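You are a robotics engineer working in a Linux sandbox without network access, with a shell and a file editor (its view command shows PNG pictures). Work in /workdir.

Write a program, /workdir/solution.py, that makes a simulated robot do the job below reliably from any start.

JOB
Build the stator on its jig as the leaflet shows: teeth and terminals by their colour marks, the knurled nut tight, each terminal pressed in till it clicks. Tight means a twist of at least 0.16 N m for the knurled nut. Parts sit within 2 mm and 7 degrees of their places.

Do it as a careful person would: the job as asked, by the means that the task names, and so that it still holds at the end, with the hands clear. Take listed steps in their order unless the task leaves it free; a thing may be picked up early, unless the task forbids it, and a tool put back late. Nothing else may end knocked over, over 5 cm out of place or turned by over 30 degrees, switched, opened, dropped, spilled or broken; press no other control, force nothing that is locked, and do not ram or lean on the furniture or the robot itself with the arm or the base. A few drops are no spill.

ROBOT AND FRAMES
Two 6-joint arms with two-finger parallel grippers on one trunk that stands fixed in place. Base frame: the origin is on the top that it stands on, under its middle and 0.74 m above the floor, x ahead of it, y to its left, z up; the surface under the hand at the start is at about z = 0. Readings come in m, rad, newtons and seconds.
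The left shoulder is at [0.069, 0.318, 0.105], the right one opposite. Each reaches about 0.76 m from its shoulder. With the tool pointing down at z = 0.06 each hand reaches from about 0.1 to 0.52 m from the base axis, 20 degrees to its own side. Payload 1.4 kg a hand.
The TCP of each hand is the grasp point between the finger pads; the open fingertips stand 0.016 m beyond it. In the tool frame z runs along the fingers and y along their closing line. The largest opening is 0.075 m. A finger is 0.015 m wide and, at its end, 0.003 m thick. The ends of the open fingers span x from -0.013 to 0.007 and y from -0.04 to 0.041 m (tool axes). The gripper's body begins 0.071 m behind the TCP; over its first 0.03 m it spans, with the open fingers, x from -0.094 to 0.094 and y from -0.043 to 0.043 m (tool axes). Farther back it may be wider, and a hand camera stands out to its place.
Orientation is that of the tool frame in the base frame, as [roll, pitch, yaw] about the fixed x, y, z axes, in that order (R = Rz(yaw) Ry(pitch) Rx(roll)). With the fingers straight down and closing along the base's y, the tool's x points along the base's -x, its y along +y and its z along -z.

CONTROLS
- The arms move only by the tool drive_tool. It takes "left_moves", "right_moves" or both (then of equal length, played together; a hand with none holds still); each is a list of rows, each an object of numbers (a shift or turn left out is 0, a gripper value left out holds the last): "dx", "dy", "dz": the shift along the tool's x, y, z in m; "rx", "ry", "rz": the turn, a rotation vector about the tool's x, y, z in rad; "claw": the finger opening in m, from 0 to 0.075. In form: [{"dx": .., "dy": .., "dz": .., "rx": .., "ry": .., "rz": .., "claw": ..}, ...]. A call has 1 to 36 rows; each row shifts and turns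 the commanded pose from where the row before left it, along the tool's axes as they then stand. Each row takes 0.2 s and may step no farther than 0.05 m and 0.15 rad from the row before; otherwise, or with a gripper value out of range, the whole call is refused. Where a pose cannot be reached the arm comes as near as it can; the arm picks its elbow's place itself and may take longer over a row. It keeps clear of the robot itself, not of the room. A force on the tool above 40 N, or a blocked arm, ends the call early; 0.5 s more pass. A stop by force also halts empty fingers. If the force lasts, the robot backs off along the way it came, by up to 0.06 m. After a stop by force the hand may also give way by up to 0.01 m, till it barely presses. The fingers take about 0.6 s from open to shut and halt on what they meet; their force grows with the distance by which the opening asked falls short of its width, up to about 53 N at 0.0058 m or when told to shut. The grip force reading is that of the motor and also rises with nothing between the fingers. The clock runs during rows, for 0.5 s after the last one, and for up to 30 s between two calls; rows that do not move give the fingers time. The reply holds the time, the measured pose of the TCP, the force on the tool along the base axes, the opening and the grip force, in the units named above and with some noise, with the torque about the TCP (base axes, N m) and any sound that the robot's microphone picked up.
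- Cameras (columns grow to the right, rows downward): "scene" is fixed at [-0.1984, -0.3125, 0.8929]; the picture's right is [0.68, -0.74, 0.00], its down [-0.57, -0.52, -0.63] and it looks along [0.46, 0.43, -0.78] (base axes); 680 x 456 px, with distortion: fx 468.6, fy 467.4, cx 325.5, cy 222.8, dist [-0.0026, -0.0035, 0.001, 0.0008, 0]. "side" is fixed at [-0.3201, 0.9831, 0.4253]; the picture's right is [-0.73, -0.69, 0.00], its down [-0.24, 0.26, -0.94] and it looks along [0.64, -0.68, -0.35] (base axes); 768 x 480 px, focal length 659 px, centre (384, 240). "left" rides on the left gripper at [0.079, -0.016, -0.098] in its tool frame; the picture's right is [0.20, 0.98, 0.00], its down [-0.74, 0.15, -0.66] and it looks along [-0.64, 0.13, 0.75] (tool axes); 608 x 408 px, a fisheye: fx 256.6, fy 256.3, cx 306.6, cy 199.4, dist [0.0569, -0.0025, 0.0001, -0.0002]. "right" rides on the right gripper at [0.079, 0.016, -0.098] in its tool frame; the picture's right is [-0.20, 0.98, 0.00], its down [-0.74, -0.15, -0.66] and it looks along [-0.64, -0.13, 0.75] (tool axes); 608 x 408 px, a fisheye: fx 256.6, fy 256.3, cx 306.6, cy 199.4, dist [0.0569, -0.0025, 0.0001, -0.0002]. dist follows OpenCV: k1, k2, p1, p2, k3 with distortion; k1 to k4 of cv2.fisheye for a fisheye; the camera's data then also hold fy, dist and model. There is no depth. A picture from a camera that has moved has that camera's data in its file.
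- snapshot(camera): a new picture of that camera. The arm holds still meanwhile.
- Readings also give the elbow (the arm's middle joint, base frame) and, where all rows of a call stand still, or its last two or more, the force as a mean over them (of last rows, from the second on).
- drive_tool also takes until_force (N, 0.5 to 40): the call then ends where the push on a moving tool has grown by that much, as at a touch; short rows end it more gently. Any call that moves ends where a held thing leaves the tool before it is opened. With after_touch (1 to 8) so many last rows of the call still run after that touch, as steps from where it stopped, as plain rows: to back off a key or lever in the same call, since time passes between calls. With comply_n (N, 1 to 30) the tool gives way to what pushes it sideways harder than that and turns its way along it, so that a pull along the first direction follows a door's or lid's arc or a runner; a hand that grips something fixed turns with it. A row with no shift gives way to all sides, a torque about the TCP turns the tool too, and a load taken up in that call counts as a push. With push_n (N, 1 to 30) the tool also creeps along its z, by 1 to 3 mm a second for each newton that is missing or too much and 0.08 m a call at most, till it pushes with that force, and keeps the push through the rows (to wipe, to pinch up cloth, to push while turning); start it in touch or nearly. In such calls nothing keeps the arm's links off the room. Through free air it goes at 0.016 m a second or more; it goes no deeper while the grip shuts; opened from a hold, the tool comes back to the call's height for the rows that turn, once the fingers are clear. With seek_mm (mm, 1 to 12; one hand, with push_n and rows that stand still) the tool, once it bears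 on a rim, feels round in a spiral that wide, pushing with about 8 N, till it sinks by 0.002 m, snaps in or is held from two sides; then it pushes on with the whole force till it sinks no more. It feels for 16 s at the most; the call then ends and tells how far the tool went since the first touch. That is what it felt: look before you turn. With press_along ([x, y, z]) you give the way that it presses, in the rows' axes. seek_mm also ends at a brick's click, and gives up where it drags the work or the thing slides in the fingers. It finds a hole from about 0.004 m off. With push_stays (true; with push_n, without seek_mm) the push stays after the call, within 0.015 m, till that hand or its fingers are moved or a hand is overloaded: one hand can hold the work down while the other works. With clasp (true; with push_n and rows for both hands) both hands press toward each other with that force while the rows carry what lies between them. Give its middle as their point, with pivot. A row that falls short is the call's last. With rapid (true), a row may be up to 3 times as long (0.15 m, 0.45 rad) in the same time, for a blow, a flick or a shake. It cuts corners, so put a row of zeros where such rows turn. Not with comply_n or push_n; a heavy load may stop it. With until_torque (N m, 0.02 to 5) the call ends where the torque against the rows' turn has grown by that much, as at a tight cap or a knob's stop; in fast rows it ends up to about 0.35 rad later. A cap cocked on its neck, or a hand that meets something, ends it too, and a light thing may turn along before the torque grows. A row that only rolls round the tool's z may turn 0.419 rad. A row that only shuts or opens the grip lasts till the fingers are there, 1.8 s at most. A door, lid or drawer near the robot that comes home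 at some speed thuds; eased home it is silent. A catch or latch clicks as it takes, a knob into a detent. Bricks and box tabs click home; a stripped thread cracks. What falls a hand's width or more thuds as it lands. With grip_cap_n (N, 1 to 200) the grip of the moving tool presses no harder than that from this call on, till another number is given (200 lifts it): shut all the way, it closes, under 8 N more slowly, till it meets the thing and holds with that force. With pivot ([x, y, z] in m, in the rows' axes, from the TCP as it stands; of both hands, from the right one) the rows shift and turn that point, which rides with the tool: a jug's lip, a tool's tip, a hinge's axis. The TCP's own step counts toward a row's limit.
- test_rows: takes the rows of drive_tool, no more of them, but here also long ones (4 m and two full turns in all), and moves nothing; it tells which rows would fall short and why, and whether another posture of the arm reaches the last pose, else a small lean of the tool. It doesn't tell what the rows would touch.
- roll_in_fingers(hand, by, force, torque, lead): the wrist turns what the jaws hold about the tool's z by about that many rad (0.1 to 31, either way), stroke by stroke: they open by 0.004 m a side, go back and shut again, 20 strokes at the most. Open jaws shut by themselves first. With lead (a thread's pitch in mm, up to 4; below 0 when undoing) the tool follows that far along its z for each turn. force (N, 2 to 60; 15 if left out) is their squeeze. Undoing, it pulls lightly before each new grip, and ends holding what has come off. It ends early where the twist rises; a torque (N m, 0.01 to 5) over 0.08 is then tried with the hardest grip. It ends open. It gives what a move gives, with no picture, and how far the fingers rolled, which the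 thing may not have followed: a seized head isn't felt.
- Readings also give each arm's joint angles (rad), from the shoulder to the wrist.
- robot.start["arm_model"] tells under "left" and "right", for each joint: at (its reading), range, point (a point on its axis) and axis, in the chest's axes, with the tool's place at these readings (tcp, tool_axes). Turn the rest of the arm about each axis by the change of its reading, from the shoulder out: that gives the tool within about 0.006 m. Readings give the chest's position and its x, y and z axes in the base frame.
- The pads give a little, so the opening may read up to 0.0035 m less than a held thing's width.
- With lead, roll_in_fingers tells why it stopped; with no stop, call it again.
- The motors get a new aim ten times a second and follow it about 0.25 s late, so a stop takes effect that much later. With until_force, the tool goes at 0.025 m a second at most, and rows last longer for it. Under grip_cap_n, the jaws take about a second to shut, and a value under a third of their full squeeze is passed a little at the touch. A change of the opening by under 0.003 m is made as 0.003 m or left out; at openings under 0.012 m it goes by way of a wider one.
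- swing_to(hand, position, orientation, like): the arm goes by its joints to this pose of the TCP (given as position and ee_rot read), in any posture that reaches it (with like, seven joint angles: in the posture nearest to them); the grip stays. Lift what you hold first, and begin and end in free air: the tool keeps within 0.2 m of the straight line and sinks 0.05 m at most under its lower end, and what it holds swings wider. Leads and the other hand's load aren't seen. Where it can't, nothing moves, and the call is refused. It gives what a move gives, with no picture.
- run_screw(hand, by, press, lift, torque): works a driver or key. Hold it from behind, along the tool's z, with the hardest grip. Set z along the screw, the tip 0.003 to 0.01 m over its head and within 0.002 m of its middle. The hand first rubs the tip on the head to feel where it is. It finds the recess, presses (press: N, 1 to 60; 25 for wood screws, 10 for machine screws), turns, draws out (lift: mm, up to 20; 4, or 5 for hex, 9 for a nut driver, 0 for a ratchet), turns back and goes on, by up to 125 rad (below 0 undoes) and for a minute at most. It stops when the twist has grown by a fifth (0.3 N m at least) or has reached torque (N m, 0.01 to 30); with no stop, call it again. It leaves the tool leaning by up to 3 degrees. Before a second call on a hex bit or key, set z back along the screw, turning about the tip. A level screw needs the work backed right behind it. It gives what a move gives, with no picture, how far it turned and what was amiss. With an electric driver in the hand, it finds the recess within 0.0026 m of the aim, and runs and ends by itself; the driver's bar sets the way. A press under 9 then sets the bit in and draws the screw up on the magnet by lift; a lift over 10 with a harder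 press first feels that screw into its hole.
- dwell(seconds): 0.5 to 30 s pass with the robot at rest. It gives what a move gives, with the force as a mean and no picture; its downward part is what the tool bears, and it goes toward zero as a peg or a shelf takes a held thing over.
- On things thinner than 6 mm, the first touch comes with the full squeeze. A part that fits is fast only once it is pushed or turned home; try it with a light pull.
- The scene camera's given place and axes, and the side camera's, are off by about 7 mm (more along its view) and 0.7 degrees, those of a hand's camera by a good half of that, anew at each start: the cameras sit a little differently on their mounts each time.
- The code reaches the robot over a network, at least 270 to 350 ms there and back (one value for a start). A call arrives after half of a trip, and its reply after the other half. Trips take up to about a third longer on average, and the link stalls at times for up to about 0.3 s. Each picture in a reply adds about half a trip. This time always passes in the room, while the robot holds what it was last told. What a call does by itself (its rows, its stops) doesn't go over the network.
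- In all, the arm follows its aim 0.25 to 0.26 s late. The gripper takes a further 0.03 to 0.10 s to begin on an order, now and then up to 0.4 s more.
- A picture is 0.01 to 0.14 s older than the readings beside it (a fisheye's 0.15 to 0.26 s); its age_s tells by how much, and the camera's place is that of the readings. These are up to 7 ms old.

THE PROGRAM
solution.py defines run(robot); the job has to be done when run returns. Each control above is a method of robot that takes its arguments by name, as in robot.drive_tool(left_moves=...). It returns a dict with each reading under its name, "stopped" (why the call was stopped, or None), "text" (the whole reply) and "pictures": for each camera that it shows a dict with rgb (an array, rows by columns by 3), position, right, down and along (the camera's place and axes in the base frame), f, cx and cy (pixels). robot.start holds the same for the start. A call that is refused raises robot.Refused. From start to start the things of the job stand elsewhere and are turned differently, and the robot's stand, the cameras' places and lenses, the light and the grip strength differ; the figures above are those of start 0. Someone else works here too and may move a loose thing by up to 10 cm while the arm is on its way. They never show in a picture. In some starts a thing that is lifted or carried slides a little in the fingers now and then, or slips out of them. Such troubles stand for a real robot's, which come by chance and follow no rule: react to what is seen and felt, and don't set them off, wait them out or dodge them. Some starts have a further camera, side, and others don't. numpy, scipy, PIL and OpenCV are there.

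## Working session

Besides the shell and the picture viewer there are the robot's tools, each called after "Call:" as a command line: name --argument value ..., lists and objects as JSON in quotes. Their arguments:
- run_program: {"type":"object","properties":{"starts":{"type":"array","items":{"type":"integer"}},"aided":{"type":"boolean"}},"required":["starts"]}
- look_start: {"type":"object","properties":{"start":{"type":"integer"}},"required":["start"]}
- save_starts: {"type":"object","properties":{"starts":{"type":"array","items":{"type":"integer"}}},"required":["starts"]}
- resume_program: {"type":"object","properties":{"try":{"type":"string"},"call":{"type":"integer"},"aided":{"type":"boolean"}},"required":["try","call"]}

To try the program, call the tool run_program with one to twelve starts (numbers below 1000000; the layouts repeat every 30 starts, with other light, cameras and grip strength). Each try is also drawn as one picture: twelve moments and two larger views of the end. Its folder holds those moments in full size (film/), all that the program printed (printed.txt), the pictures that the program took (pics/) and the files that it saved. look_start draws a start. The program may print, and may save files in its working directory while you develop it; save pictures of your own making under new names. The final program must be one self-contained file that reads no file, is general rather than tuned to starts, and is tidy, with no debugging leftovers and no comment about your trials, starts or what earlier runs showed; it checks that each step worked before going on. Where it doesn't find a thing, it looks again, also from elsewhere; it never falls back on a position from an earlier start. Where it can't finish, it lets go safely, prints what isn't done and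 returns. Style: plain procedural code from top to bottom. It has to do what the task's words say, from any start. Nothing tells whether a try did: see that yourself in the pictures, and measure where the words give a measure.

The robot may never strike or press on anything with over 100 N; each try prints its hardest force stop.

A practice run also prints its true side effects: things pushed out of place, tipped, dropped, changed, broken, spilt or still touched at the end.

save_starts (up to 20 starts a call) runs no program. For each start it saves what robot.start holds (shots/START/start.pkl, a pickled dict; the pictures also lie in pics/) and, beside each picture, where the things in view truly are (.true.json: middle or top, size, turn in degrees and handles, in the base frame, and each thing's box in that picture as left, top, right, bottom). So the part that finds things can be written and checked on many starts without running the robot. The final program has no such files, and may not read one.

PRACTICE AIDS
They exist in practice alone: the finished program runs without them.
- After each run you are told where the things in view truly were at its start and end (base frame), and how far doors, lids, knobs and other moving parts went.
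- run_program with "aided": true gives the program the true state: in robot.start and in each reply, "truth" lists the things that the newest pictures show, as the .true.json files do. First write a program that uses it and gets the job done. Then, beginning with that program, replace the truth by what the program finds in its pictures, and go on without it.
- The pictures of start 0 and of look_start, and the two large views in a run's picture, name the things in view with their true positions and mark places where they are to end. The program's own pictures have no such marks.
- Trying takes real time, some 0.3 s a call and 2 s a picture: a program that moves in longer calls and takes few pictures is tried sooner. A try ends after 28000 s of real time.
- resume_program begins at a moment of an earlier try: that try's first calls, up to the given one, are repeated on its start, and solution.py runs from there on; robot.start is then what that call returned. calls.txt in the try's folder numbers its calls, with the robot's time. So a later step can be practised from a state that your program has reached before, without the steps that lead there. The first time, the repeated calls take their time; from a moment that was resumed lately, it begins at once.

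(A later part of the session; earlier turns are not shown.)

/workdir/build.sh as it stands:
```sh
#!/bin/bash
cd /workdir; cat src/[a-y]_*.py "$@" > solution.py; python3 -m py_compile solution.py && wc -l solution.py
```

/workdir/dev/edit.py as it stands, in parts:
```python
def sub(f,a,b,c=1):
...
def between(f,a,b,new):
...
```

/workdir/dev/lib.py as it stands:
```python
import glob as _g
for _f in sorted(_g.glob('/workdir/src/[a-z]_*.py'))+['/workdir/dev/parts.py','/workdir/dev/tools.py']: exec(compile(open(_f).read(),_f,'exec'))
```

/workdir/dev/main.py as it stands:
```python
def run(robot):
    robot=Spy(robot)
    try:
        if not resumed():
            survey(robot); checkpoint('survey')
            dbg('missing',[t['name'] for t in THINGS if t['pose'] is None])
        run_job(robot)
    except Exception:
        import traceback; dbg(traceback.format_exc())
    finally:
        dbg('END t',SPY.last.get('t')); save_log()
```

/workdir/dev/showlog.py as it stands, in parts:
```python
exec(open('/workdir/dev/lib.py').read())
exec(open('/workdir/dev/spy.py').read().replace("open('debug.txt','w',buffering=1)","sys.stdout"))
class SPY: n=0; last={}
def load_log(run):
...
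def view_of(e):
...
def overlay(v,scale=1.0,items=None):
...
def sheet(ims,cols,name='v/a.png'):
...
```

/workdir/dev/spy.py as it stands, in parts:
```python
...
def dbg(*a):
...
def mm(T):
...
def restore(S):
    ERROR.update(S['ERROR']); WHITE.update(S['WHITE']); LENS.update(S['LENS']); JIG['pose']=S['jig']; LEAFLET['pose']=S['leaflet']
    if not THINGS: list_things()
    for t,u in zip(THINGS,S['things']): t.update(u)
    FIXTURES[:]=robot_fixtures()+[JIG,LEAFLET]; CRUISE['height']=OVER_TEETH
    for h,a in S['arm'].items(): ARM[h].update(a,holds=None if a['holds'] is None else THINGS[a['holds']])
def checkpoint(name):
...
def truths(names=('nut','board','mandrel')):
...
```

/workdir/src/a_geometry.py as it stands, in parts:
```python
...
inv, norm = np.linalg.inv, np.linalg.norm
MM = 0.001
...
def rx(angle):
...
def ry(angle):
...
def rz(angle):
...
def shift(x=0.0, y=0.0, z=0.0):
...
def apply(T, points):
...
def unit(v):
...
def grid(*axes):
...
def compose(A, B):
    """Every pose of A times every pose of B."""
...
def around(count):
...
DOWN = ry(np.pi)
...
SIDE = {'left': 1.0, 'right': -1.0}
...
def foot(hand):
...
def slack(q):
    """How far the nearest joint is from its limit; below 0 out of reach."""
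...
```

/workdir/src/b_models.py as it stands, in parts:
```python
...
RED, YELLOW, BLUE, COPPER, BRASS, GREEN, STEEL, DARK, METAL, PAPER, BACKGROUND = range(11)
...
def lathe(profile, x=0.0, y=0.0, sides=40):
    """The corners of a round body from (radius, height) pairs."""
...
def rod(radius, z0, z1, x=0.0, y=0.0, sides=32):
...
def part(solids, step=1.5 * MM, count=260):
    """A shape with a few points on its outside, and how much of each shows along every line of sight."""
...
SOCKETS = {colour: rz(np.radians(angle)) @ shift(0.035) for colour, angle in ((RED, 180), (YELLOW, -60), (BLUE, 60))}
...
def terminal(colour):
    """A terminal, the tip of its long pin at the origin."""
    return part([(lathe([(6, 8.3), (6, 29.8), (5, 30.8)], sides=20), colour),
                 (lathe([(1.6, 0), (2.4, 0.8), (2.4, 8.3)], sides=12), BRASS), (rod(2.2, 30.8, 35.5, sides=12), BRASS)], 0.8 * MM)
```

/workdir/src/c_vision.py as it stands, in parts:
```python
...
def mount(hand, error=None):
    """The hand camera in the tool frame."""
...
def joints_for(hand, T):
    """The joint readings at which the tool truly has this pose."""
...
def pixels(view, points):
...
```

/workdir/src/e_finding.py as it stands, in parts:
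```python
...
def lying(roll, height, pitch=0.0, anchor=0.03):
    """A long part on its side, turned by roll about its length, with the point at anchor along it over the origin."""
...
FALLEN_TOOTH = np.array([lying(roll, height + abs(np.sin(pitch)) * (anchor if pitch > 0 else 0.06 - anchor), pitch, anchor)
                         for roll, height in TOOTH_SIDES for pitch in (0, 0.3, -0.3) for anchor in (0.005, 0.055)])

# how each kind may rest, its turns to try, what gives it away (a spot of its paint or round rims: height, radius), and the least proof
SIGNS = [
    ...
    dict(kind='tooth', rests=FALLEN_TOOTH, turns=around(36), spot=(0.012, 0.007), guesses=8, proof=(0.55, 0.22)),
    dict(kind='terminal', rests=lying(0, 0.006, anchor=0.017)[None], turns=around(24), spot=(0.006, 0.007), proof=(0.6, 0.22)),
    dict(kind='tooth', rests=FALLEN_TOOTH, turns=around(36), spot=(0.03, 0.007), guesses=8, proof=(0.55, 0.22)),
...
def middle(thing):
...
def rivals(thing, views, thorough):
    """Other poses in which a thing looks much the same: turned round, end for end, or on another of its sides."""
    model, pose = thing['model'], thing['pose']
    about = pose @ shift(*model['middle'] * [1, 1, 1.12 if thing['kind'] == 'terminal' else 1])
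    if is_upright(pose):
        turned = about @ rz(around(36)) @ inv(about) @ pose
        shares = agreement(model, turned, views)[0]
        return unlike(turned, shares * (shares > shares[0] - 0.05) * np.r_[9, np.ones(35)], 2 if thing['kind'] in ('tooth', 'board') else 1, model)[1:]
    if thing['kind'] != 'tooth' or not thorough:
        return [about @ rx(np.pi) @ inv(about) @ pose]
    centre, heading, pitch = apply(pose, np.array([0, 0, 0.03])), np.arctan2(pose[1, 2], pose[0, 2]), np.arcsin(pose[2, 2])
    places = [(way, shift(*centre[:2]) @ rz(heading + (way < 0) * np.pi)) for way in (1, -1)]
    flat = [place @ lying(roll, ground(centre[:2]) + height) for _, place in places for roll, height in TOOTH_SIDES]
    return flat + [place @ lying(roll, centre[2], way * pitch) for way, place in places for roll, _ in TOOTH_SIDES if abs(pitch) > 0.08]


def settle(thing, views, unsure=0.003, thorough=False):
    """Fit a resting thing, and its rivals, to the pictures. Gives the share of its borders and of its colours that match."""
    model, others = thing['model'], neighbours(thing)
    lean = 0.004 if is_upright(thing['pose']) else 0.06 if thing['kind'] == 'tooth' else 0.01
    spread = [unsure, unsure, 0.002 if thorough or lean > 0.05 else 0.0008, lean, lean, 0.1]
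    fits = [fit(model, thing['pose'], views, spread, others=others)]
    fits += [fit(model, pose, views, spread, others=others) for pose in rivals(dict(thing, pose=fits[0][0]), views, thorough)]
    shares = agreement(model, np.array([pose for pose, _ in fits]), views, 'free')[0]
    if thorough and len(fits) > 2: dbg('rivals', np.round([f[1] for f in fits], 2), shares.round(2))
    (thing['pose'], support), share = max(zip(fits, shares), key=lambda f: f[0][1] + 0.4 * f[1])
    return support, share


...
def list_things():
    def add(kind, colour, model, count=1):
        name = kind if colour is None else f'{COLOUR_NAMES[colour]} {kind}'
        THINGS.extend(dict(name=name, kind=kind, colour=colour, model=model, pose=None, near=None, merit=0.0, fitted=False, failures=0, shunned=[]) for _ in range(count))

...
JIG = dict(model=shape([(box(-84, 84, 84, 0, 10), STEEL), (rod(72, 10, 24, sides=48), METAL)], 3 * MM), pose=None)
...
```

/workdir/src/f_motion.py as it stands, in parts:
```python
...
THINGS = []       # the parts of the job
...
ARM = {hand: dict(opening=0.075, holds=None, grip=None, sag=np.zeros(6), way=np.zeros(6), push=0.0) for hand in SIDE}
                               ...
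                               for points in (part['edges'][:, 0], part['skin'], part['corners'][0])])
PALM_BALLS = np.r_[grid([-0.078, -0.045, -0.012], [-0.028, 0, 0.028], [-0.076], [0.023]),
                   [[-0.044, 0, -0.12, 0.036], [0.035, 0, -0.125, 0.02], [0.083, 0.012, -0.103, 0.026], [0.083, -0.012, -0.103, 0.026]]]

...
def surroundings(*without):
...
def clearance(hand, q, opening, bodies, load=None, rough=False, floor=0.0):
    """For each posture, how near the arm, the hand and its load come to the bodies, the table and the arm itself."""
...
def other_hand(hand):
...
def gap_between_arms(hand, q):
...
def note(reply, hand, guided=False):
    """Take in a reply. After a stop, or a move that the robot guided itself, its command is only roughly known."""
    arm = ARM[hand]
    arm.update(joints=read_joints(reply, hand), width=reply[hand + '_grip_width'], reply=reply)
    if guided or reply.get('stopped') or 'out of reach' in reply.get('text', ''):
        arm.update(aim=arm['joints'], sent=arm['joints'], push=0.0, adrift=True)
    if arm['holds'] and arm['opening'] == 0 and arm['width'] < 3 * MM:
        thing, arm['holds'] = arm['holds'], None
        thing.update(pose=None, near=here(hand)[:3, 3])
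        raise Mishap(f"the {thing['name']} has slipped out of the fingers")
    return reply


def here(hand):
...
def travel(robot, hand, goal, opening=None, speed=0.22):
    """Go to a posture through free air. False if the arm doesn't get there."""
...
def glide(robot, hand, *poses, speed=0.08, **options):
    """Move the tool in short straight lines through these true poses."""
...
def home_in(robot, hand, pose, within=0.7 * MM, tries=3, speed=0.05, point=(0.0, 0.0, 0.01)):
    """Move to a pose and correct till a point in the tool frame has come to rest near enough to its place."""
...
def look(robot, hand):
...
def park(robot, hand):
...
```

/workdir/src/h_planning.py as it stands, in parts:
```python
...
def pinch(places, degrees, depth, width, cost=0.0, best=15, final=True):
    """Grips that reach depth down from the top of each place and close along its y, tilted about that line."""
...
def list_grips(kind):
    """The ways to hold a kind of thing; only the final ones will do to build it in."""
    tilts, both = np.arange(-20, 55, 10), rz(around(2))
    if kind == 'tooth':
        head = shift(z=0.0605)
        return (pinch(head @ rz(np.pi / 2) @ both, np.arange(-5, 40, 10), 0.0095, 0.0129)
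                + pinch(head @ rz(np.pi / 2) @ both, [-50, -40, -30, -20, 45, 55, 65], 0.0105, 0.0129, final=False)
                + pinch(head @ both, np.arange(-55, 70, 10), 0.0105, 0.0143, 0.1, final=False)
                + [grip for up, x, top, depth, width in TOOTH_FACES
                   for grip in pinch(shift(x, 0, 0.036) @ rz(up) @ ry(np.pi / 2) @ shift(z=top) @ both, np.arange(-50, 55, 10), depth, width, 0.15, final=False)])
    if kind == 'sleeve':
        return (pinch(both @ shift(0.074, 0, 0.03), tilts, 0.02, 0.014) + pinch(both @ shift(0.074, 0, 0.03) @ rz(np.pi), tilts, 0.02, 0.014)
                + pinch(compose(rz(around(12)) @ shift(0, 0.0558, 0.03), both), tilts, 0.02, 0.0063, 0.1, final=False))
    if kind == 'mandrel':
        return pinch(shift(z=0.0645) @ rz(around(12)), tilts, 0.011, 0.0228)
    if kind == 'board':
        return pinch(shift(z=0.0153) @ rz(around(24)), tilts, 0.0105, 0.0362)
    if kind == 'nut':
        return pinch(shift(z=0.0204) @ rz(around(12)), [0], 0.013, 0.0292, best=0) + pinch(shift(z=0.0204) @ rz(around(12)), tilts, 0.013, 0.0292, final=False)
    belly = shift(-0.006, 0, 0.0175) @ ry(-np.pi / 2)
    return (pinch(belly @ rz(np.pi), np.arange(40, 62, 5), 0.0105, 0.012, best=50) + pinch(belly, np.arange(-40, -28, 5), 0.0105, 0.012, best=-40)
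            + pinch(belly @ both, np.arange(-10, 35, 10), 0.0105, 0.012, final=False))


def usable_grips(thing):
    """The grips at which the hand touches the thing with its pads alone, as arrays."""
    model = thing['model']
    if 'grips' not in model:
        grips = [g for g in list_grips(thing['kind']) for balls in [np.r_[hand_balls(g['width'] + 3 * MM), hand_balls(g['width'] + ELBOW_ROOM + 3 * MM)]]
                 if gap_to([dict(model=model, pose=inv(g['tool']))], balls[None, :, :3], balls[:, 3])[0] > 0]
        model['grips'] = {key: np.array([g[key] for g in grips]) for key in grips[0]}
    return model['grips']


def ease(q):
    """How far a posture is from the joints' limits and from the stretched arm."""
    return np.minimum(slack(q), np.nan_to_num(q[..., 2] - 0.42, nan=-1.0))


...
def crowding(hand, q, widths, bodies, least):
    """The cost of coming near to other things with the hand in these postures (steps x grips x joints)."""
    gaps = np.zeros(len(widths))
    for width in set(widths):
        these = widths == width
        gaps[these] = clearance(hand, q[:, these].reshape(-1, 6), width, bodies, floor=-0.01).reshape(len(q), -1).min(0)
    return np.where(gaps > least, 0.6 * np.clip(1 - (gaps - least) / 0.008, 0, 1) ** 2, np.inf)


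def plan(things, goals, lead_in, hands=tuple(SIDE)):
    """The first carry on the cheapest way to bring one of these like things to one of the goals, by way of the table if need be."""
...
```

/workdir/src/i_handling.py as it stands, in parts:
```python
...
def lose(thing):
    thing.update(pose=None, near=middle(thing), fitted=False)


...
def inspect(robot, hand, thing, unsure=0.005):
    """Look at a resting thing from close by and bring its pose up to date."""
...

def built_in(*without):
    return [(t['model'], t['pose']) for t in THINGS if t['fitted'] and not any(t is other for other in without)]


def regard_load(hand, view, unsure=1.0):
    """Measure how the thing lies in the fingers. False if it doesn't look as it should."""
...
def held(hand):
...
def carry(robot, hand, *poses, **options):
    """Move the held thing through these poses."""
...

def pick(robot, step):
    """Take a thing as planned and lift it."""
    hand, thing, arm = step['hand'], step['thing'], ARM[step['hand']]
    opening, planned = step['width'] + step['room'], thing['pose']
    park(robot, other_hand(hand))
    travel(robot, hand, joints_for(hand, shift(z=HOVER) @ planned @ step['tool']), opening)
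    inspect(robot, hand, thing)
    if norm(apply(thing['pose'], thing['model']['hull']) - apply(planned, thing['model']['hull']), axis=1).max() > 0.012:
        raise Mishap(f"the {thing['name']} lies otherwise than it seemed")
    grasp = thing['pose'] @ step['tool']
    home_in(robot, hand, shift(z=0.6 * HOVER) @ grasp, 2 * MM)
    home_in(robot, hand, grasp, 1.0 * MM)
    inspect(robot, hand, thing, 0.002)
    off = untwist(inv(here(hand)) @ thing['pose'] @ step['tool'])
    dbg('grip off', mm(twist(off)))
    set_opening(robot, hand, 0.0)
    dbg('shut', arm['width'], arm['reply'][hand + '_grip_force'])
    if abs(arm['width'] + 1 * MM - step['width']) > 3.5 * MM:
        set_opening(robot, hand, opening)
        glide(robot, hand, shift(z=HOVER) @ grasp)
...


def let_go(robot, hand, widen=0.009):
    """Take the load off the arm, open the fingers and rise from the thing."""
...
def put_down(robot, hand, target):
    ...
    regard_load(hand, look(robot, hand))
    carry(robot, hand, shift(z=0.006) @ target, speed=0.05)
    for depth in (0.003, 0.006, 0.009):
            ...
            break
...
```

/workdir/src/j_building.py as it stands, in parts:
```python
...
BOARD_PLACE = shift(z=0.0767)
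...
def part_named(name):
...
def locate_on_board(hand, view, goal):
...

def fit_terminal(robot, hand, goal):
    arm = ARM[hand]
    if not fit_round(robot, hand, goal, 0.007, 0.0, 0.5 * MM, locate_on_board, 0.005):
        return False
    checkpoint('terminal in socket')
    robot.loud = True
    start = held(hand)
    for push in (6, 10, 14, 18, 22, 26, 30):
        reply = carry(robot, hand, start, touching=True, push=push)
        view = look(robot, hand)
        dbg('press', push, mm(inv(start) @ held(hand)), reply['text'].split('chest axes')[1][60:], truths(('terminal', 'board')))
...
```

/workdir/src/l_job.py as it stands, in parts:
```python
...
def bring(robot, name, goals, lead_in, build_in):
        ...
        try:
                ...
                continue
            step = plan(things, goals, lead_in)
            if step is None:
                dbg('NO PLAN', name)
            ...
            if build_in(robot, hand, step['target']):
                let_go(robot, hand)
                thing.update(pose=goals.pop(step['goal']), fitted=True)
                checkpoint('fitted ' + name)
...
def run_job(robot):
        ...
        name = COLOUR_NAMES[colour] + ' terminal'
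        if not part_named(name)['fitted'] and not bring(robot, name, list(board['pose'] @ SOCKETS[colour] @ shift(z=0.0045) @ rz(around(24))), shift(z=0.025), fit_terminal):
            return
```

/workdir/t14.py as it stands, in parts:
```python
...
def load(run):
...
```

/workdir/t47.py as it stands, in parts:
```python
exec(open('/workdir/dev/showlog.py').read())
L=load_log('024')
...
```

```bash
cd /workdir; python3 - <<'E'
exec(open('/workdir/dev/edit.py').read())
between('b',"    return part([(lathe([(6, 8.3)",None,"""    return part([(lathe([(5.85, 8), (5.85, 29), (4.85, 30)], sides=20), colour),
                 (lathe([(1.6, 0), (2.4, 0.8), (2.4, 8)], sides=12), BRASS), (rod(2.1, 30, 34.6, sides=12), BRASS)], 0.8 * MM)
""")
sub('f',"""PALM_BALLS = np.r_[grid([-0.078, -0.045, -0.012], [-0.028, 0, 0.028], [-0.076], [0.023]),
                   [[-0.044, 0, -0.12, 0.036], [0.035, 0, -0.125, 0.02], [0.083, 0.012, -0.103, 0.026], [0.083, -0.012, -0.103, 0.026]]]""",
"""PALM_BALLS = np.r_[grid([-0.08, -0.046, -0.012], [-0.028, 0, 0.028], [-0.075], [0.023]),
                   [[-0.044, 0, -0.12, 0.036], [0.035, 0, -0.125, 0.02], [0.082, 0.016, -0.112, 0.02], [0.082, -0.016, -0.112, 0.02]]]""")
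s=open('src/e_finding.py').read()
s=s.replace("lying(0, 0.006, anchor=0.017)[None]","FALLEN_TERMINAL[None]")
s=s.replace("# how each kind may rest","FALLEN_TERMINAL = lying(0, 0.006, anchor=0.019)\n\n# how each kind may rest").replace("0.055)])\n\nFALLEN_TERMINAL","0.055)])\nFALLEN_TERMINAL")
s=s.replace("[1, 1, 1.12 if thing['kind'] == 'terminal' else 1]","[1, 1, 1.1 if thing['kind'] == 'terminal' else 1]")
s=s.replace("""    if thing['kind'] != 'tooth' or not thorough:
        return [about @ rx(np.pi) @ inv(about) @ pose]
""","""    if thing['kind'] != 'tooth' or not thorough:
        return [] if thing['sure'] else [about @ rx(np.pi) @ inv(about) @ pose]
""")
s=s.replace("spread = [unsure, unsure, 0.002 if thorough or lean > 0.05 else 0.0008, lean, lean, 0.1]","spread = [unsure, unsure, 0.7 * unsure if thorough or lean > 0.05 else 0.0008, lean, lean, 0.1]")
s=s.replace("if thorough and len(fits) > 2:","if thorough and len(fits) > 1:")
s=s.replace("merit=0.0, fitted=False,","merit=0.0, sure=False, fitted=False,")
open('src/e_finding.py','w').write(s)
sub('h',"lying(0, 0.006, anchor=0.017)","FALLEN_TERMINAL")
between('h',"    belly = shift(-0.006","def usable_grips","""    belly = shift(-0.006, 0, 0.0205) @ ry(-np.pi / 2)
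    return pinch(belly @ rz(np.pi), [44, 47, 50], 0.0105, 0.0117, best=50) + pinch(belly @ both, np.arange(-25, 40, 10), 0.0105, 0.0117, final=False)


""")
sub('h','''    """How far a posture is from the joints' limits and from the stretched arm."""
    return np.minimum(slack(q), np.nan_to_num(q[..., 2] - 0.42, nan=-1.0))''','''    """How far a posture is from the joints' limits, from the stretched arm and from one so folded that the hand meets it."""
    folded = q[..., 2] + 0.51 * q[..., 3] + 0.25 * np.exp(-q[..., 5] ** 2)
    return np.minimum(slack(q), np.nan_to_num(np.minimum(q[..., 2] - 0.42, 3.22 - folded), nan=-1.0))''')
sub('h',"bodies, floor=-0.01)","bodies, floor=-0.006)")
sub('i',"thing.update(pose=None, near=middle(thing), fitted=False)","thing.update(pose=None, near=middle(thing), sure=False, fitted=False)")
sub('f',"thing.update(pose=None, near=here(hand)[:3, 3])","thing.update(pose=None, near=here(hand)[:3, 3], sure=False)")
sub('i',"def built_in(",'''def look_across(robot, thing, hands=tuple(SIDE)):
    """Bring a camera to where it sees a long thing side-on. Gives that hand, or None."""
    place, options = middle(thing), []
    tools = shift(*place) @ compose(compose(rz(around(12)), ry(np.radians(np.arange(-70, 35, 14)))), DOWN @ shift(z=np.array([-0.045, -0.075])))
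    for hand in hands:
        q, sight = joints_for(hand, tools), unit((tools @ mount(hand))[:, :3, 3] - place)
        costs = np.abs(sight @ thing['pose'][:3, 2]) + 8 * norm(tools[:, :3, 3] - place, axis=1) + 2 * norm(place - foot(hand)[:3, 3])
        q, costs = q[ease(q) > 0.1], (costs + 0.1 * norm(q - ARM[hand]['aim'], axis=1))[ease(q) > 0.1]
        if len(q):
            clear = clearance(hand, q, 0.045, surroundings()) > 0.012
            options += zip(costs[clear], [hand] * len(q), q[clear].tolist())
    if not options:
        return None
    _, hand, goal = min(options)
    park(robot, other_hand(hand))
    travel(robot, hand, np.array(goal), 0.045)
    return hand


def built_in(''')
sub('i',"""    home_in(robot, hand, grasp, 1.0 * MM)
""","""    if thing['kind'] == 'terminal':
        touch_down(robot, hand, grasp)
        glide(robot, hand, shift(z=0.5 * MM) @ here(hand), speed=0.03, touching=True)
    else:
        home_in(robot, hand, grasp, 1.0 * MM)
""")
sub('i',"def pick(robot",'''def touch_down(robot, hand, pose):
    """Lower the tool through a pose till it meets something, by 9 mm too deep at most."""
    home_in(robot, hand, shift(z=0.009) @ pose, 1.5 * MM, 2)
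    for depth in (0.0, 0.003, 0.006, 0.009):
        glide(robot, hand, shift(z=-depth) @ pose, speed=0.025, touching=True)
        dbg('down', depth, (here(hand) - pose)[:3, 3].round(4), ARM[hand]['reply'][hand + '_ft_force'])
        if (here(hand) - pose)[2, 3] + depth > 2.5 * MM:
            break


def pick(robot''')
between('i',"    carry(robot, hand, shift(z=0.006) @ target","    let_go(robot, hand)\n    thing['pose']","    touch_down(robot, hand, target @ inv(arm['grip']))\n")
sub('l',"""            step = plan(things, goals, lead_in)
""","""            if things[0]['kind'] == 'terminal' and not things[0]['sure']:
                hand = look_across(robot, things[0])
                if hand:
                    inspect(robot, hand, things[0])
                things[0]['sure'] = True
            step = plan(things, goals, lead_in)
""")
sub('l',"shift(z=0.0045)","shift(z=0.0035)")
between('j',"def fit_terminal",None,'''def fit_terminal(robot, hand, goal):
    arm = ARM[hand]
    for height in (0.016, 0.012):
        view = look(robot, hand)
        regard_load(hand, view)
        seen = locate_on_board(hand, view, goal)
        home_in(robot, hand, seen @ shift(z=height) @ inv(arm['grip']), point=arm['grip'][:3, 3])
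    checkpoint('over socket')
    raise SystemExit
''')
s=open('dev/spy.py').read()
s=s.replace("    for t,u in zip(THINGS,S['things']): t.update(u)\n","    for t,u in zip(THINGS,S['things']): t.update(u)\n")
open('dev/spy.py','w').write(s)
E
cat dev/edit.py; ./build.sh dev/spy.py dev/main.py
```

```text
def sub(f,a,b,c=1):
    f=f if '/' in f else __import__('glob').glob('/workdir/src/'+f+'_*.py')[0]
    s=open(f).read(); assert a in s,(f,a); open(f,'w').write(s.replace(a,b,c))
def between(f,a,b,new):
    f=f if '/' in f else __import__('glob').glob('/workdir/src/'+f+'_*.py')[0]
    s=open(f).read(); i=s.index(a); j=s.index(b,i) if b else len(s); open(f,'w').write(s[:i]+new+s[j:])
1893 solution.py
```

Call:
resume_program --try "024_start2" --call 645 --aided true

```text
start 2: the program ran to its end; ended at 1272 s after 26 calls; force stops 0; side effects: st terminal blue is still touched; picture: runs/028_start2/film.png
truly, at the start (base frame, m): red wound tooth middle [0.06, -0.123, 0.031], turned -10.0 degrees; red wound tooth middle [0.368, 0.187, 0.031], turned -6.0 degrees; yellow wound tooth middle [0.406, -0.209, 0.031], turned 67.0 degrees; yellow wound tooth middle [0.134, 0.163, 0.031], turned 54.0 degrees; blue wound tooth middle [0.398, -0.113, 0.031], turned 127.0 degrees; blue wound tooth middle [0.144, 0.264, 0.031], turned -148.0 degrees; red wound tooth middle [0.371, 0.138, 0.031], turned -49.0 degrees; red wound tooth middle [0.133, -0.117, 0.031], turned 14.0 degrees; yellow wound tooth middle [0.389, 0.065, 0.031], turned 100.0 degrees; yellow wound tooth middle [0.454, -0.163, 0.031], turned 37.0 degrees; blue wound tooth middle [0.428, -0.056, 0.031], turned 51.0 degrees; blue wound tooth middle [0.395, -0.161, 0.031],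 turned -24.0 degrees; stator sleeve middle [0.358, 0.463, 0.015], turned -155.0 degrees; centring mandrel middle [0.405, 0.308, 0.041], turned -67.0 degrees; connection board middle [0.522, -0.323, 0.008], turned -111.0 degrees; knurled nut middle [0.354, -0.222, 0.01], turned -104.0 degrees
truly, at the end (base frame, m): red wound tooth middle [0.319, -0.004, 0.046], turned -45.0 degrees; red wound tooth middle [0.261, 0.054, 0.046], turned 135.0 degrees; yellow wound tooth middle [0.25, 0.014, 0.046], turned -164.0 degrees; blue wound tooth middle [0.279, -0.015, 0.046], turned -104.0 degrees; red wound tooth middle [0.279, 0.065, 0.046], turned 106.0 degrees; red wound tooth middle [0.3, -0.015, 0.046], turned -75.0 degrees; yellow wound tooth middle [0.25, 0.035, 0.046], turned 165.0 degrees; blue wound tooth middle [0.261, -0.004, 0.046], turned -134.0 degrees; stator sleeve middle [0.291, 0.025, 0.039], turned 90.0 degrees; centring mandrel middle [0.29, 0.026, 0.065], turned -55.0 degrees; connection board middle [0.29, 0.025, 0.084], turned -86.0 degrees; knurled nut middle [0.29, 0.026, 0.102], turned -70.0 degrees; red terminal middle [0.13, -0.446, 0.006], turned 37.0 degrees; yellow terminal middle [0.201, -0.282, 0.006], turned 102.0 degrees; blue terminal middle [0.309, 0.055, 0.104], turned 165.0 degrees; black tooth tray middle [0.26, 0.225, 0.007], turned -90.0 degrees
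```

```bash
cd /workdir; cut -c1-220 runs/028_start2/debug.txt | head -90
```

```text
[646] resumed (np.float64(0.03401111268150494), '/workdir/runs/024_start2/ck_645.pkl')
[647]    travel left 0.1 (3.0 7.0 -2.7 | -0.2 -0.4 0.2) [-17. -21.  18.  -2.  -3. -14.]
[648]    travel right 1.0 (1.3 6.7 -2.3 | -0.8 0.6 -0.1) [  4.  12. -21.   8.  -7.   8.]
[649] rivals [0.61 0.76] [0.96 0.97]
[649] inspect blue terminal 0.758 0.967 (-4.2 0.6 31.0 | 179.3 -0.0 -0.0)
[649] PLAN right blue terminal [ 0.433 -0.38   0.011] lying 0 19 [0.299 0.063 0.08 ]
[650]    travel right 0.3 (4.6 -0.7 -1.1 | 0.3 -0.2 -0.5) [ 2. -1.  4. -9. -5. -1.]
[651] inspect blue terminal 0.595 0.93 (-1.6 -0.8 -0.9 | -0.0 0.1 0.0)
[652]    home [ 0.6  0.5 -0.4]
[653]    home [-0.6 -2.8 -0. ]
[654]    home [ 0.   0.  -0.4]
[655] down 0.0 [-0.0003  0.0008  0.0005] [0.2, -0.6, 0.9]
[656] down 0.003 [-0.0006 -0.0006 -0.0006] [-2.5, 1.7, 2.9]
[657] down 0.006 [-0.0006  0.0009 -0.0007] [-4.7, 0.0, 8.1]
[659] inspect blue terminal 0.3 0.71 (-0.2 -0.0 -0.1 | 0.6 0.1 0.0)
[659] grip off (-1.0 -0.3 0.1 | 0.4 -0.3 0.3)
[660] shut 0.01 58.2
[662] load 0 [0.39 0.37] [0.53 0.53] (-0.9 -0.2 -0.3 | 0.2 1.8 -0.1)
[663]    travel right 0.7 (-0.9 1.3 -1.9 | 0.3 -0.1 0.1) [ 4. -5. 11. -7.  0.  3.]
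[664] load 1 [0.5 0.7] [0.92 0.92] (-4.1 -0.1 5.6 | 1.0 4.9 -0.3)
[664] locate 0.404 (-1.6 -1.0 0.7 | -0.0 0.1 -0.1)
[664] board 0.331 (1.1 0.5 0.7 | -0.2 0.2 0.7) mandrel[0.29, 0.026, 0.065]-55/0 board[0.29, 0.025, 0.084]-89/0 nut[0.29, 0.026, 0.102]-70/0
[665]    home [ 1.3 -0.7  0.8]
[666]    home [ 1.1 -0.6  0.4]
[667]    home [0.4 0.3 0.3]
[668] load 0 [0.64 0.67] [0.92 0.94] (1.2 -0.0 0.2 | 0.1 -2.4 0.0)
[668] locate 0.464 (-2.3 -0.9 0.9 | -0.0 0.1 -0.1)
[668] board 0.404 (1.5 0.5 1.2 | -0.2 0.1 1.2) mandrel[0.29, 0.026, 0.065]-55/0 board[0.29, 0.025, 0.084]-89/0 nut[0.29, 0.026, 0.102]-70/0
[669]    home [ 3.8 -1.2  4.1]
[670]    home [1.8 0.  4. ]
[671]    home [0.5 0.7 3.9]
[671] == checkpoint over socket t 1272.0
[671] END t 1272.0
```

```bash
cd /workdir; export OMP_NUM_THREADS=1; cat > t40.py <<'E'
# zoom on a named thing in logged pictures: t40.py run n:name ...   (top: plain, bottom: overlay of the state before the picture was used)
exec(open('/workdir/dev/showlog.py').read())
a=sys.argv[1:]; L=load_log(a[0]); ims=[]; ov=[]
for item in a[1:]:
    n,name=item.split(':'); v=view_of(L[int(n)]); t=next(t for t in THINGS if t['name'].startswith(name) and t['kind']=='terminal'); h=v['hand']
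    holder=[k for k in SIDE if ARM[k]['holds'] is t]
    pose=(v['tool'] if holder[0]==h else here(holder[0]))@ARM[holder[0]]['grip'] if holder else t['pose']
    c=pixels(v,apply(pose,t['model']['middle'])); S=4.5; x,y=(c*S).astype(int)
    for out,items in ((ims,[]),(ov,[(t['model'],pose)]+[(b['model'],b['pose']) for b in THINGS if b['kind']=='board'])):
        im=cv2.copyMakeBorder(overlay(v,S,items),150,150,150,150,0)[y:y+300,x:x+300].copy(); cv2.putText(im,n,(5,15),0,0.5,(255,255,255)); out.append(im)
sheet(ims+ov,len(ims))
E
python3 t40.py 028 651:blue 659:blue 662:blue 664:blue 668:blue
```

```text
(no output)
```

View /workdir/v/a.png

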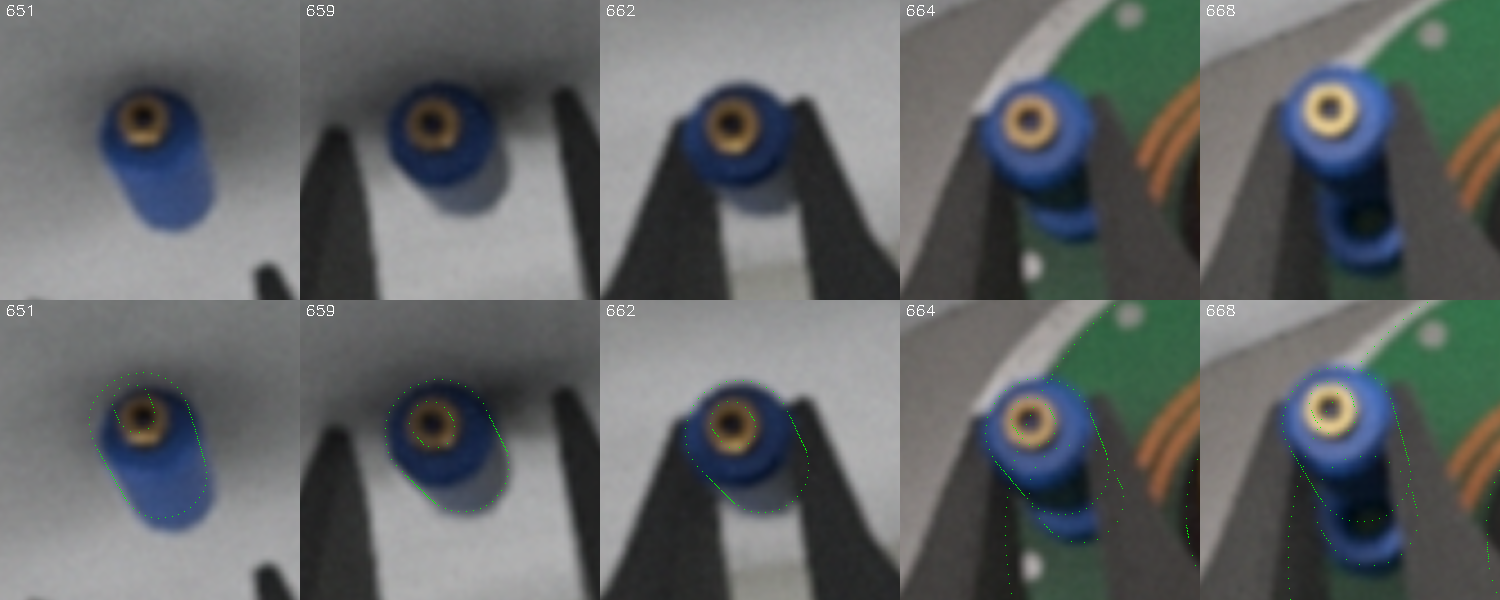

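```bash
cd /workdir; python3 - <<'E'
exec(open('/workdir/dev/edit.py').read())
sub('l',"rz(around(24))), shift(z=0.025), fit_terminal","rz(around(24))), shift(-0.025, 0, 0.02), fit_terminal")
between('j',"def fit_terminal",None,'''def fit_terminal(robot, hand, goal):
    arm = ARM[hand]
    view = look(robot, hand)
    regard_load(hand, view)
    seen = locate_on_board(hand, view, goal)
    carry(robot, hand, seen @ shift(z=0.02), speed=0.04)
    goal = part_named('board')['pose'] @ inv(JIG['pose'] @ BOARD_PLACE) @ JIG['pose'] @ BOARD_PLACE @ inv(part_named('board')['pose']) @ goal
    seen = locate_on_board(hand, look(robot, hand), goal)
    home_in(robot, hand, seen @ shift(z=0.016) @ inv(arm['grip']), point=arm['grip'][:3, 3])
    other = other_hand(hand)
    tools = shift(*seen[:3, 3] + [0, 0, 0.01]) @ compose(compose(rz(around(24)), ry(np.radians(np.arange(-70, -20, 10)))), DOWN @ shift(z=np.array([-0.06, -0.08, -0.1])))
    q = joints_for(other, tools); tools, q = tools[ease(q) > 0.1], q[ease(q) > 0.1]
    sight = unit((tools @ mount(other))[:, :3, 3] - seen[:3, 3])
    cost = np.abs(sight @ seen[:3, 0]) + 2 * sight[:, 2] + 8 * norm(tools[:, :3, 3] - seen[:3, 3], axis=1) + 9 * (np.minimum(clearance(other, q, 0.05, surroundings()), gap_between_arms(other, q) + 0.06) < 0.01)
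    dbg('watch', cost.min(), sight[cost.argmin()])
    travel(robot, other, q[cost.argmin()], 0.05)
    look(robot, other)
    checkpoint('over socket')
    robot.loud = True
    for z in np.arange(0.014, -0.006, -0.002):
        reply = carry(robot, hand, seen @ shift(z=z), speed=0.02, touching=True)
        look(robot, other)
        dbg('at', z, mm(inv(seen) @ held(hand)), truths(('blue terminal', 'board')))
        if (inv(seen) @ held(hand))[2, 3] - z > 0.004:
            break
    start = held(hand)
    for push in (6, 10, 14, 18, 22, 26, 30):
        reply = carry(robot, hand, start, touching=True, push=push)
        view = look(robot, other)
        dbg('press', push, mm(inv(seen) @ held(hand)), truths(('blue terminal', 'board')))
    carry(robot, hand, start, touching=True)
    let_go(robot, hand)
    look(robot, other)
    dbg(truths(('blue terminal', 'board')))
    raise SystemExit
''')
E
./build.sh dev/spy.py dev/main.py
```

```text
1919 solution.py
```

Call:
resume_program --try "024_start2" --call 645 --aided true

```text
start 2: the program ran to its end; ended at 1307 s after 54 calls; force stops 0; side effects: none; picture: runs/029_start2/film.png
truly, at the start (base frame, m): red wound tooth middle [0.06, -0.123, 0.031], turned -10.0 degrees; red wound tooth middle [0.368, 0.187, 0.031], turned -6.0 degrees; yellow wound tooth middle [0.406, -0.209, 0.031], turned 67.0 degrees; yellow wound tooth middle [0.134, 0.163, 0.031], turned 54.0 degrees; blue wound tooth middle [0.398, -0.113, 0.031], turned 127.0 degrees; blue wound tooth middle [0.144, 0.264, 0.031], turned -148.0 degrees; red wound tooth middle [0.371, 0.138, 0.031], turned -49.0 degrees; red wound tooth middle [0.133, -0.117, 0.031], turned 14.0 degrees; yellow wound tooth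 middle [0.389, 0.065, 0.031], turned 100.0 degrees; yellow wound tooth middle [0.454, -0.163, 0.031], turned 37.0 degrees; blue wound tooth middle [0.428, -0.056, 0.031], turned 51.0 degrees; blue wound tooth middle [0.395, -0.161, 0.031], turned -24.0 degrees; stator sleeve middle [0.358, 0.463, 0.015], turned -155.0 degrees; centring mandrel middle [0.405, 0.308, 0.041], turned -67.0 degrees; connection board middle [0.522, -0.323, 0.008], turned -111.0 degrees; knurled nut middle [0.354, -0.222, 0.01], turned -104.0 degrees
truly, at the end (base frame, m): red wound tooth middle [0.319, -0.004, 0.046], turned -45.0 degrees; red wound tooth middle [0.261, 0.054, 0.046], turned 135.0 degrees; yellow wound tooth middle [0.25, 0.014, 0.046], turned -164.0 degrees; yellow wound tooth middle [0.33, 0.035, 0.046], turned 14.0 degrees; blue wound tooth middle [0.279, -0.015, 0.046], turned -104.0 degrees; blue wound tooth middle [0.319, 0.054, 0.046], turned 45.0 degrees; red wound tooth middle [0.279, 0.065, 0.046], turned 106.0 degrees; red wound tooth middle [0.3, -0.015, 0.046], turned -75.0 degrees; yellow wound tooth middle [0.25, 0.035, 0.046], turned 165.0 degrees; blue wound tooth middle [0.301, 0.065, 0.046], turned 75.0 degrees; blue wound tooth middle [0.261, -0.004, 0.046], turned -134.0 degrees; stator sleeve middle [0.291, 0.025, 0.039], turned 90.0 degrees; centring mandrel middle [0.29, 0.025, 0.065], turned -54.0 degrees; connection board middle [0.289, 0.026, 0.084], turned -86.0 degrees; knurled nut middle [0.29, 0.025, 0.102], turned -69.0 degrees; red terminal middle [0.13, -0.446, 0.006], turned 37.0 degrees
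```

```bash
cd /workdir; cut -c1-220 runs/029_start2/debug.txt | tail -n +16 | head -90
```

```text
[659] shut 0.011 57.8
[661] load 0 [0.38 0.35] [0.41 0.48] (-0.6 -0.0 0.1 | 0.0 0.7 -0.0)
[662]    travel right -2.3 (1.5 0.3 1.7 | 0.0 -0.2 -0.3) [ -2.  -4.   7. -12.   2. -10.]
[663] load 0 [0.37 0.38] [0.79 0.76] (0.4 -0.2 0.3 | 0.1 0.1 -0.0)
[663] locate 0.486 (-1.3 -1.5 0.9 | -0.1 0.1 -0.0)
[663] board 0.324 (1.3 0.8 1.1 | -0.2 0.1 0.8) mandrel[0.29, 0.026, 0.065]-55/0 board[0.29, 0.025, 0.084]-89/0 nut[0.29, 0.026, 0.102]-70/0
[665] locate 0.338 (-0.7 -1.3 0.5 | -0.0 0.0 0.1)
[665] board 0.359 (1.5 0.3 1.6 | -0.2 0.1 1.2) mandrel[0.29, 0.026, 0.065]-55/0 board[0.29, 0.025, 0.084]-89/0 nut[0.29, 0.026, 0.102]-70/0
[666]    home [-0.6 -0.3 -2.3]
[667]    home [ 0.7 -1.1  0.1]
[668]    home [-1.2  1.8  2.1]
[668] watch 1.162 [-0.079   0.9966  0.0229]
[669]    travel left 2.0 (0.0 -3.7 7.5 | 0.8 0.4 -1.1) [ 10. -32.  35. -35.   2.  35.]
[670] == checkpoint over socket t 1273.9
[671]   call drive_tool right {} t 1275.8 F [0.8, 1.4, 1.0] w 0.011 {}
[672] at 0.014 (0.7 -0.4 15.4 | -0.2 -0.1 0.2) board[0.29, 0.025, 0.084]-89/0 blue[0.305, 0.054, 0.107]168/1
[673]   call drive_tool right {} t 1277.6 F [-0.2, -0.4, 0.8] w 0.011 {}
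[674] at 0.012 (-1.8 -0.1 12.5 | 0.2 0.1 -0.0) board[0.29, 0.025, 0.084]-89/0 blue[0.304, 0.054, 0.104]168/0
[675]   call drive_tool right {} t 1279.4 F [0.1, -1.8, 0.4] w 0.011 {}
[676] at 0.01 (0.7 -0.3 11.8 | -0.0 -0.2 0.0) board[0.29, 0.025, 0.084]-90/0 blue[0.305, 0.054, 0.103]168/1
[677]   call drive_tool right {} t 1281.3 F [-0.1, 0.7, 1.3] w 0.011 {}
[678] at 0.008 (1.1 0.4 11.3 | 0.5 -0.2 -0.2) board[0.29, 0.025, 0.084]-90/0 blue[0.306, 0.055, 0.103]168/1
[679]   call drive_tool right {} t 1283.2 F [-0.6, 0.7, 1.5] w 0.011 {}
[680] at 0.006 (-0.5 1.5 10.9 | 0.3 -0.1 0.1) board[0.29, 0.025, 0.084]-89/0 blue[0.306, 0.055, 0.102]168/1
[681]   call drive_tool right {} t 1285.5 F [0.1, 1.5, 3.5] w 0.011 {}
[682] press 6 (-3.1 1.0 3.9 | -0.4 1.2 0.2) board[0.289, 0.025, 0.084]-86/1 blue[0.305, 0.056, 0.097]168/0
[683]   call drive_tool right {} t 1287.6 F [1.2, -0.3, 6.6] w 0.011 {}
[684] press 10 (-4.1 1.1 2.6 | -0.5 1.5 0.3) board[0.289, 0.025, 0.085]-86/2 blue[0.304, 0.056, 0.096]169/1
[685]   call drive_tool right {} t 1289.7 F [0.4, 1.0, 11.5] w 0.011 {}
[686] press 14 (-3.8 0.5 1.9 | -0.5 1.6 0.0) board[0.289, 0.025, 0.085]-86/2 blue[0.304, 0.056, 0.096]169/0
[687]   call drive_tool right {} t 1291.8 F [1.0, 0.5, 14.5] w 0.011 {'heard': 'snap'}
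[688] press 18 (-4.5 0.4 0.1 | -0.8 2.2 0.1) board[0.289, 0.025, 0.085]-86/2 blue[0.305, 0.057, 0.095]169/1
[689]   call drive_tool right {} t 1293.9 F [1.3, 2.3, 20.1] w 0.011 {}
[690] press 22 (-4.7 -0.1 -0.7 | -1.0 2.3 0.2) board[0.289, 0.025, 0.085]-86/2 blue[0.305, 0.057, 0.095]169/1
[691]   call drive_tool right {} t 1296.0 F [2.1, 2.1, 22.3] w 0.011 {}
[692] press 26 (-5.1 -1.6 -2.6 | -1.5 2.4 0.2) board[0.289, 0.025, 0.085]-86/2 blue[0.305, 0.057, 0.095]169/1
[693]   call drive_tool right {} t 1298.1 F [1.5, 1.3, 26.1] w 0.01 {}
[694] press 30 (-5.6 -1.8 -3.5 | -1.6 2.5 0.2) board[0.289, 0.025, 0.085]-86/2 blue[0.305, 0.057, 0.095]169/1
[695]   call drive_tool right {} t 1301.7 F [0.1, -1.6, -1.5] w 0.01 {}
[696]   call drive_tool right {} t 1303.1 F [0.4, -0.6, -1.1] w 0.01 {}
[697]   call drive_tool right {} t 1304.5 F [-1.3, 0.4, -0.4] w 0.021 {}
[698]   call drive_tool right {} t 1306.3 F [-0.2, 0.3, -0.5] w 0.021 {}
[699] board[0.289, 0.026, 0.084]-86/0 blue[0.305, 0.057, 0.096]168/0
[699] END t 1306.3
```

```bash
cd /workdir; export OMP_NUM_THREADS=1; cat > t48.py <<'E'
exec(open('/workdir/dev/showlog.py').read())
a=sys.argv[1:]; L=load_log(a[0]); ims=[]
for n in a[2:]:
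    v=view_of(L[int(n)]); b=part_named('board'); c=pixels(v,apply(b['pose']@SOCKETS[int(a[1])],np.array([0,0,0.015]))); S=3.0; x,y=(c*S).astype(int)
    im=cv2.copyMakeBorder(overlay(v,S,[]),150,150,150,150,0)[y+20:y+280,x:x+300].copy(); cv2.putText(im,n,(5,15),0,0.5,(255,255,255)); ims.append(im)
sheet(ims,4)
E
python3 t48.py 029 2 670 674 676 680 682 684 686 688 690 694 699
```

```text
(no output)
```

View /workdir/v/a.png

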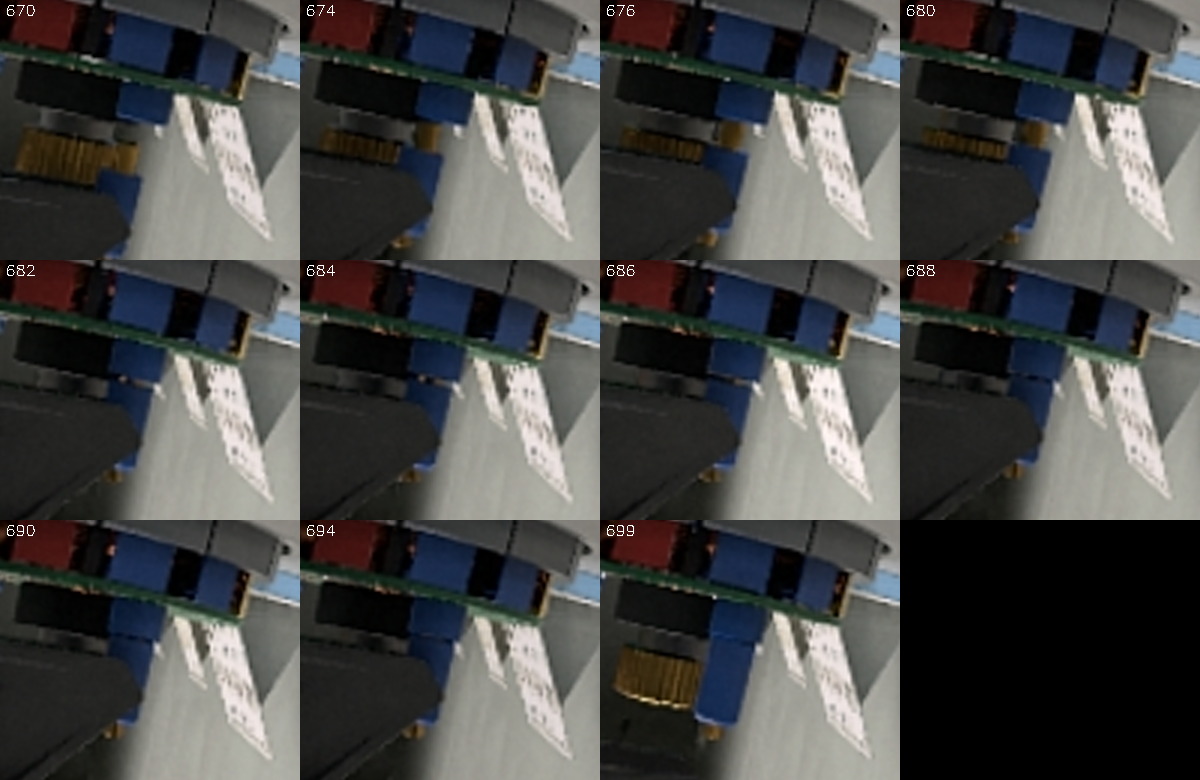

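```bash
cd /workdir; export OMP_NUM_THREADS=1; cat > t49.py <<'E'
exec(open('/workdir/dev/showlog.py').read())
import glob
for f in sorted(glob.glob('runs/01[3-5]*/servo.pkl'))+['runs/024_start2/servo.pkl']:
    S=pickle.load(open(f,'rb'))
    for h in SIDE:
        s=[x for x in S if x[0]==h]; rows=[[] for _ in range(6)]
        for a,b in zip(s,s[1:]):
            if a[1] or b[1] or b[9].sum()>0.25: continue
            dsent=b[4]-a[4]; dj=b[5]-a[5]
            for j in range(6):
                if abs(a[6][j])>0.99 and abs(b[6][j])>0.99 and a[6][j]*b[6][j]<0 and abs(dj[j])>0.001: rows[j].append((dsent[j]-dj[j])*b[6][j]/2)
        print(f[5:15],h,[f'{np.median(r)*1e3:.1f}±{np.std(r)*1e3:.1f}({len(r)})' if len(r)>2 else '-' for r in rows])
S=pickle.load(open('runs/029_start2/servo.pkl','rb'))
s=[x for x in S if x[0]=='right'][-20:-8]
for a,b in zip(s,s[1:]): print(b[1],'want',((b[3]-a[5])*1e3).round(1),'sent',((b[4]-a[4])*1e3).round(1),'got',((b[5]-a[5])*1e3).round(1),'lag',((b[4]-b[5])*1e3).round(1))
E
python3 t49.py
```

```text
014_start0 left ['2.7±1.2(11)', '4.8±4.0(8)', '3.4±4.6(5)', '2.3±4.3(4)', '2.5±1.8(9)', '3.0±1.4(14)']
014_start0 right ['-', '-', '-', '-', '-', '-']
015_start2 left ['2.4±0.6(12)', '5.3±2.9(7)', '3.0±1.6(4)', '2.4±1.5(4)', '2.5±1.5(3)', '1.9±0.9(7)']
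015_start2 right ['2.6±0.7(5)', '6.6±1.6(8)', '3.4±2.1(12)', '3.2±1.9(12)', '2.0±2.2(9)', '2.9±1.3(7)']
024_start2 left ['2.3±0.9(7)', '4.2±1.6(4)', '4.4±1.0(4)', '2.4±2.0(12)', '2.2±1.0(9)', '1.2±1.3(12)']
024_start2 right ['2.3±1.4(15)', '4.1±8.4(17)', '3.8±4.4(21)', '4.1±11.6(26)', '2.5±1.7(16)', '2.2±2.3(25)']
False want [-55.  -28.   41.2 -76.2   4.9 -88. ] sent [-63.6 -36.6  41.2 -76.2   4.9 -88. ] got [-58.5 -17.2  34.1 -69.    3.4 -80.7] lag [  1.4 -10.7   4.4   0.6   4.2  -1.6]
False want [  5.4  -8.2  22.3 -20.9   1.4  -1.3] sent [ 14.   -2.4  22.3 -20.9   1.4   7.3] got [  7.1 -11.4  37.5 -35.6   2.9  -5.3] lag [  8.2  -1.8 -10.8  15.3   2.8  10.9]
False want [ -1.7   3.1 -15.2  14.7  -1.4   4. ] sent [ -9.6   4.7 -17.7  17.4  -8.6   2.4] got [ -4.5   2.6 -16.   18.2  -3.2   6.4] lag [  3.1   0.2 -12.5  14.5  -2.6   7. ]
False want [ 2.8  0.5  0.8 -3.5  1.8 -2.4] sent [ 10.3   0.3   0.5 -10.7   8.8 -10. ] got [ 6.7 -1.6 -4.3 -1.5  1.9 -3.5] lag [ 6.7  2.1 -7.7  5.3  4.3  0.4]
True want [-3.8  3.7 10.6 -9.1 -0.1  1.2] sent [-10.8   2.9  17.2  -8.3  -0.1   0.9] got [-5.1  1.  10.5 -6.8  1.5 -4.7] lag [ 1.   4.1 -1.   3.8  2.6  6.1]
True want [ 1.3  4.5  5.5 -9.4 -1.7  6. ] sent [ 7.   1.7  5.4 -7.1 -8.6  8.5] got [ 5.3  2.2  5.7 -6.6 -3.7 11.8] lag [ 2.8  3.6 -1.3  3.4 -2.2  2.8]
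True want [-3.9  4.1  5.2 -9.8  2.1 -5.8] sent [-6.9  1.8  5.3 -7.1  8.6 -8.4] got [-4.7  1.2  4.6 -7.4  5.4 -7.4] lag [ 0.5  4.1 -0.6  3.7  1.   1.8]
True want [ 0.8  4.7  5.8 -9.5 -3.4  1.7] sent [ 0.2  1.8  5.3 -7.  -8.6  8.5] got [-1.3 -0.2  1.9 -8.2 -0.5  3.1] lag [ 2.   6.1  2.8  4.9 -7.2  7.2]
True want [ 2.2  6.7  9.1 -8.3 -2.9 -1.3] sent [ 8.4  1.9  5.2 -7.   0.  -7.2] got [ 3.9  3.4 -4.1  3.  -0.8 -2.5] lag [ 6.5  4.7 12.1 -5.1 -6.4  2.6]
True want [0. 0. 0. 0. 0. 0.] sent [  2.2  17.1  -3.5  19.1 -87.1  -1.2] got [  0.1   8.3   0.1   1.7 -23.5  -1.1] lag [  8.6  13.5   8.5  12.3 -70.    2.5]
True want [-0.1 -8.3 -0.1 -1.7 23.5  1.1] sent [  0.3  19.4  12.2  -9.1 -65.2   0. ] got [ 1.1  0.9  0.5 -0.1 -4.8 -1.4] lag [   7.8   31.9   20.2    3.3 -130.4    4. ]
```

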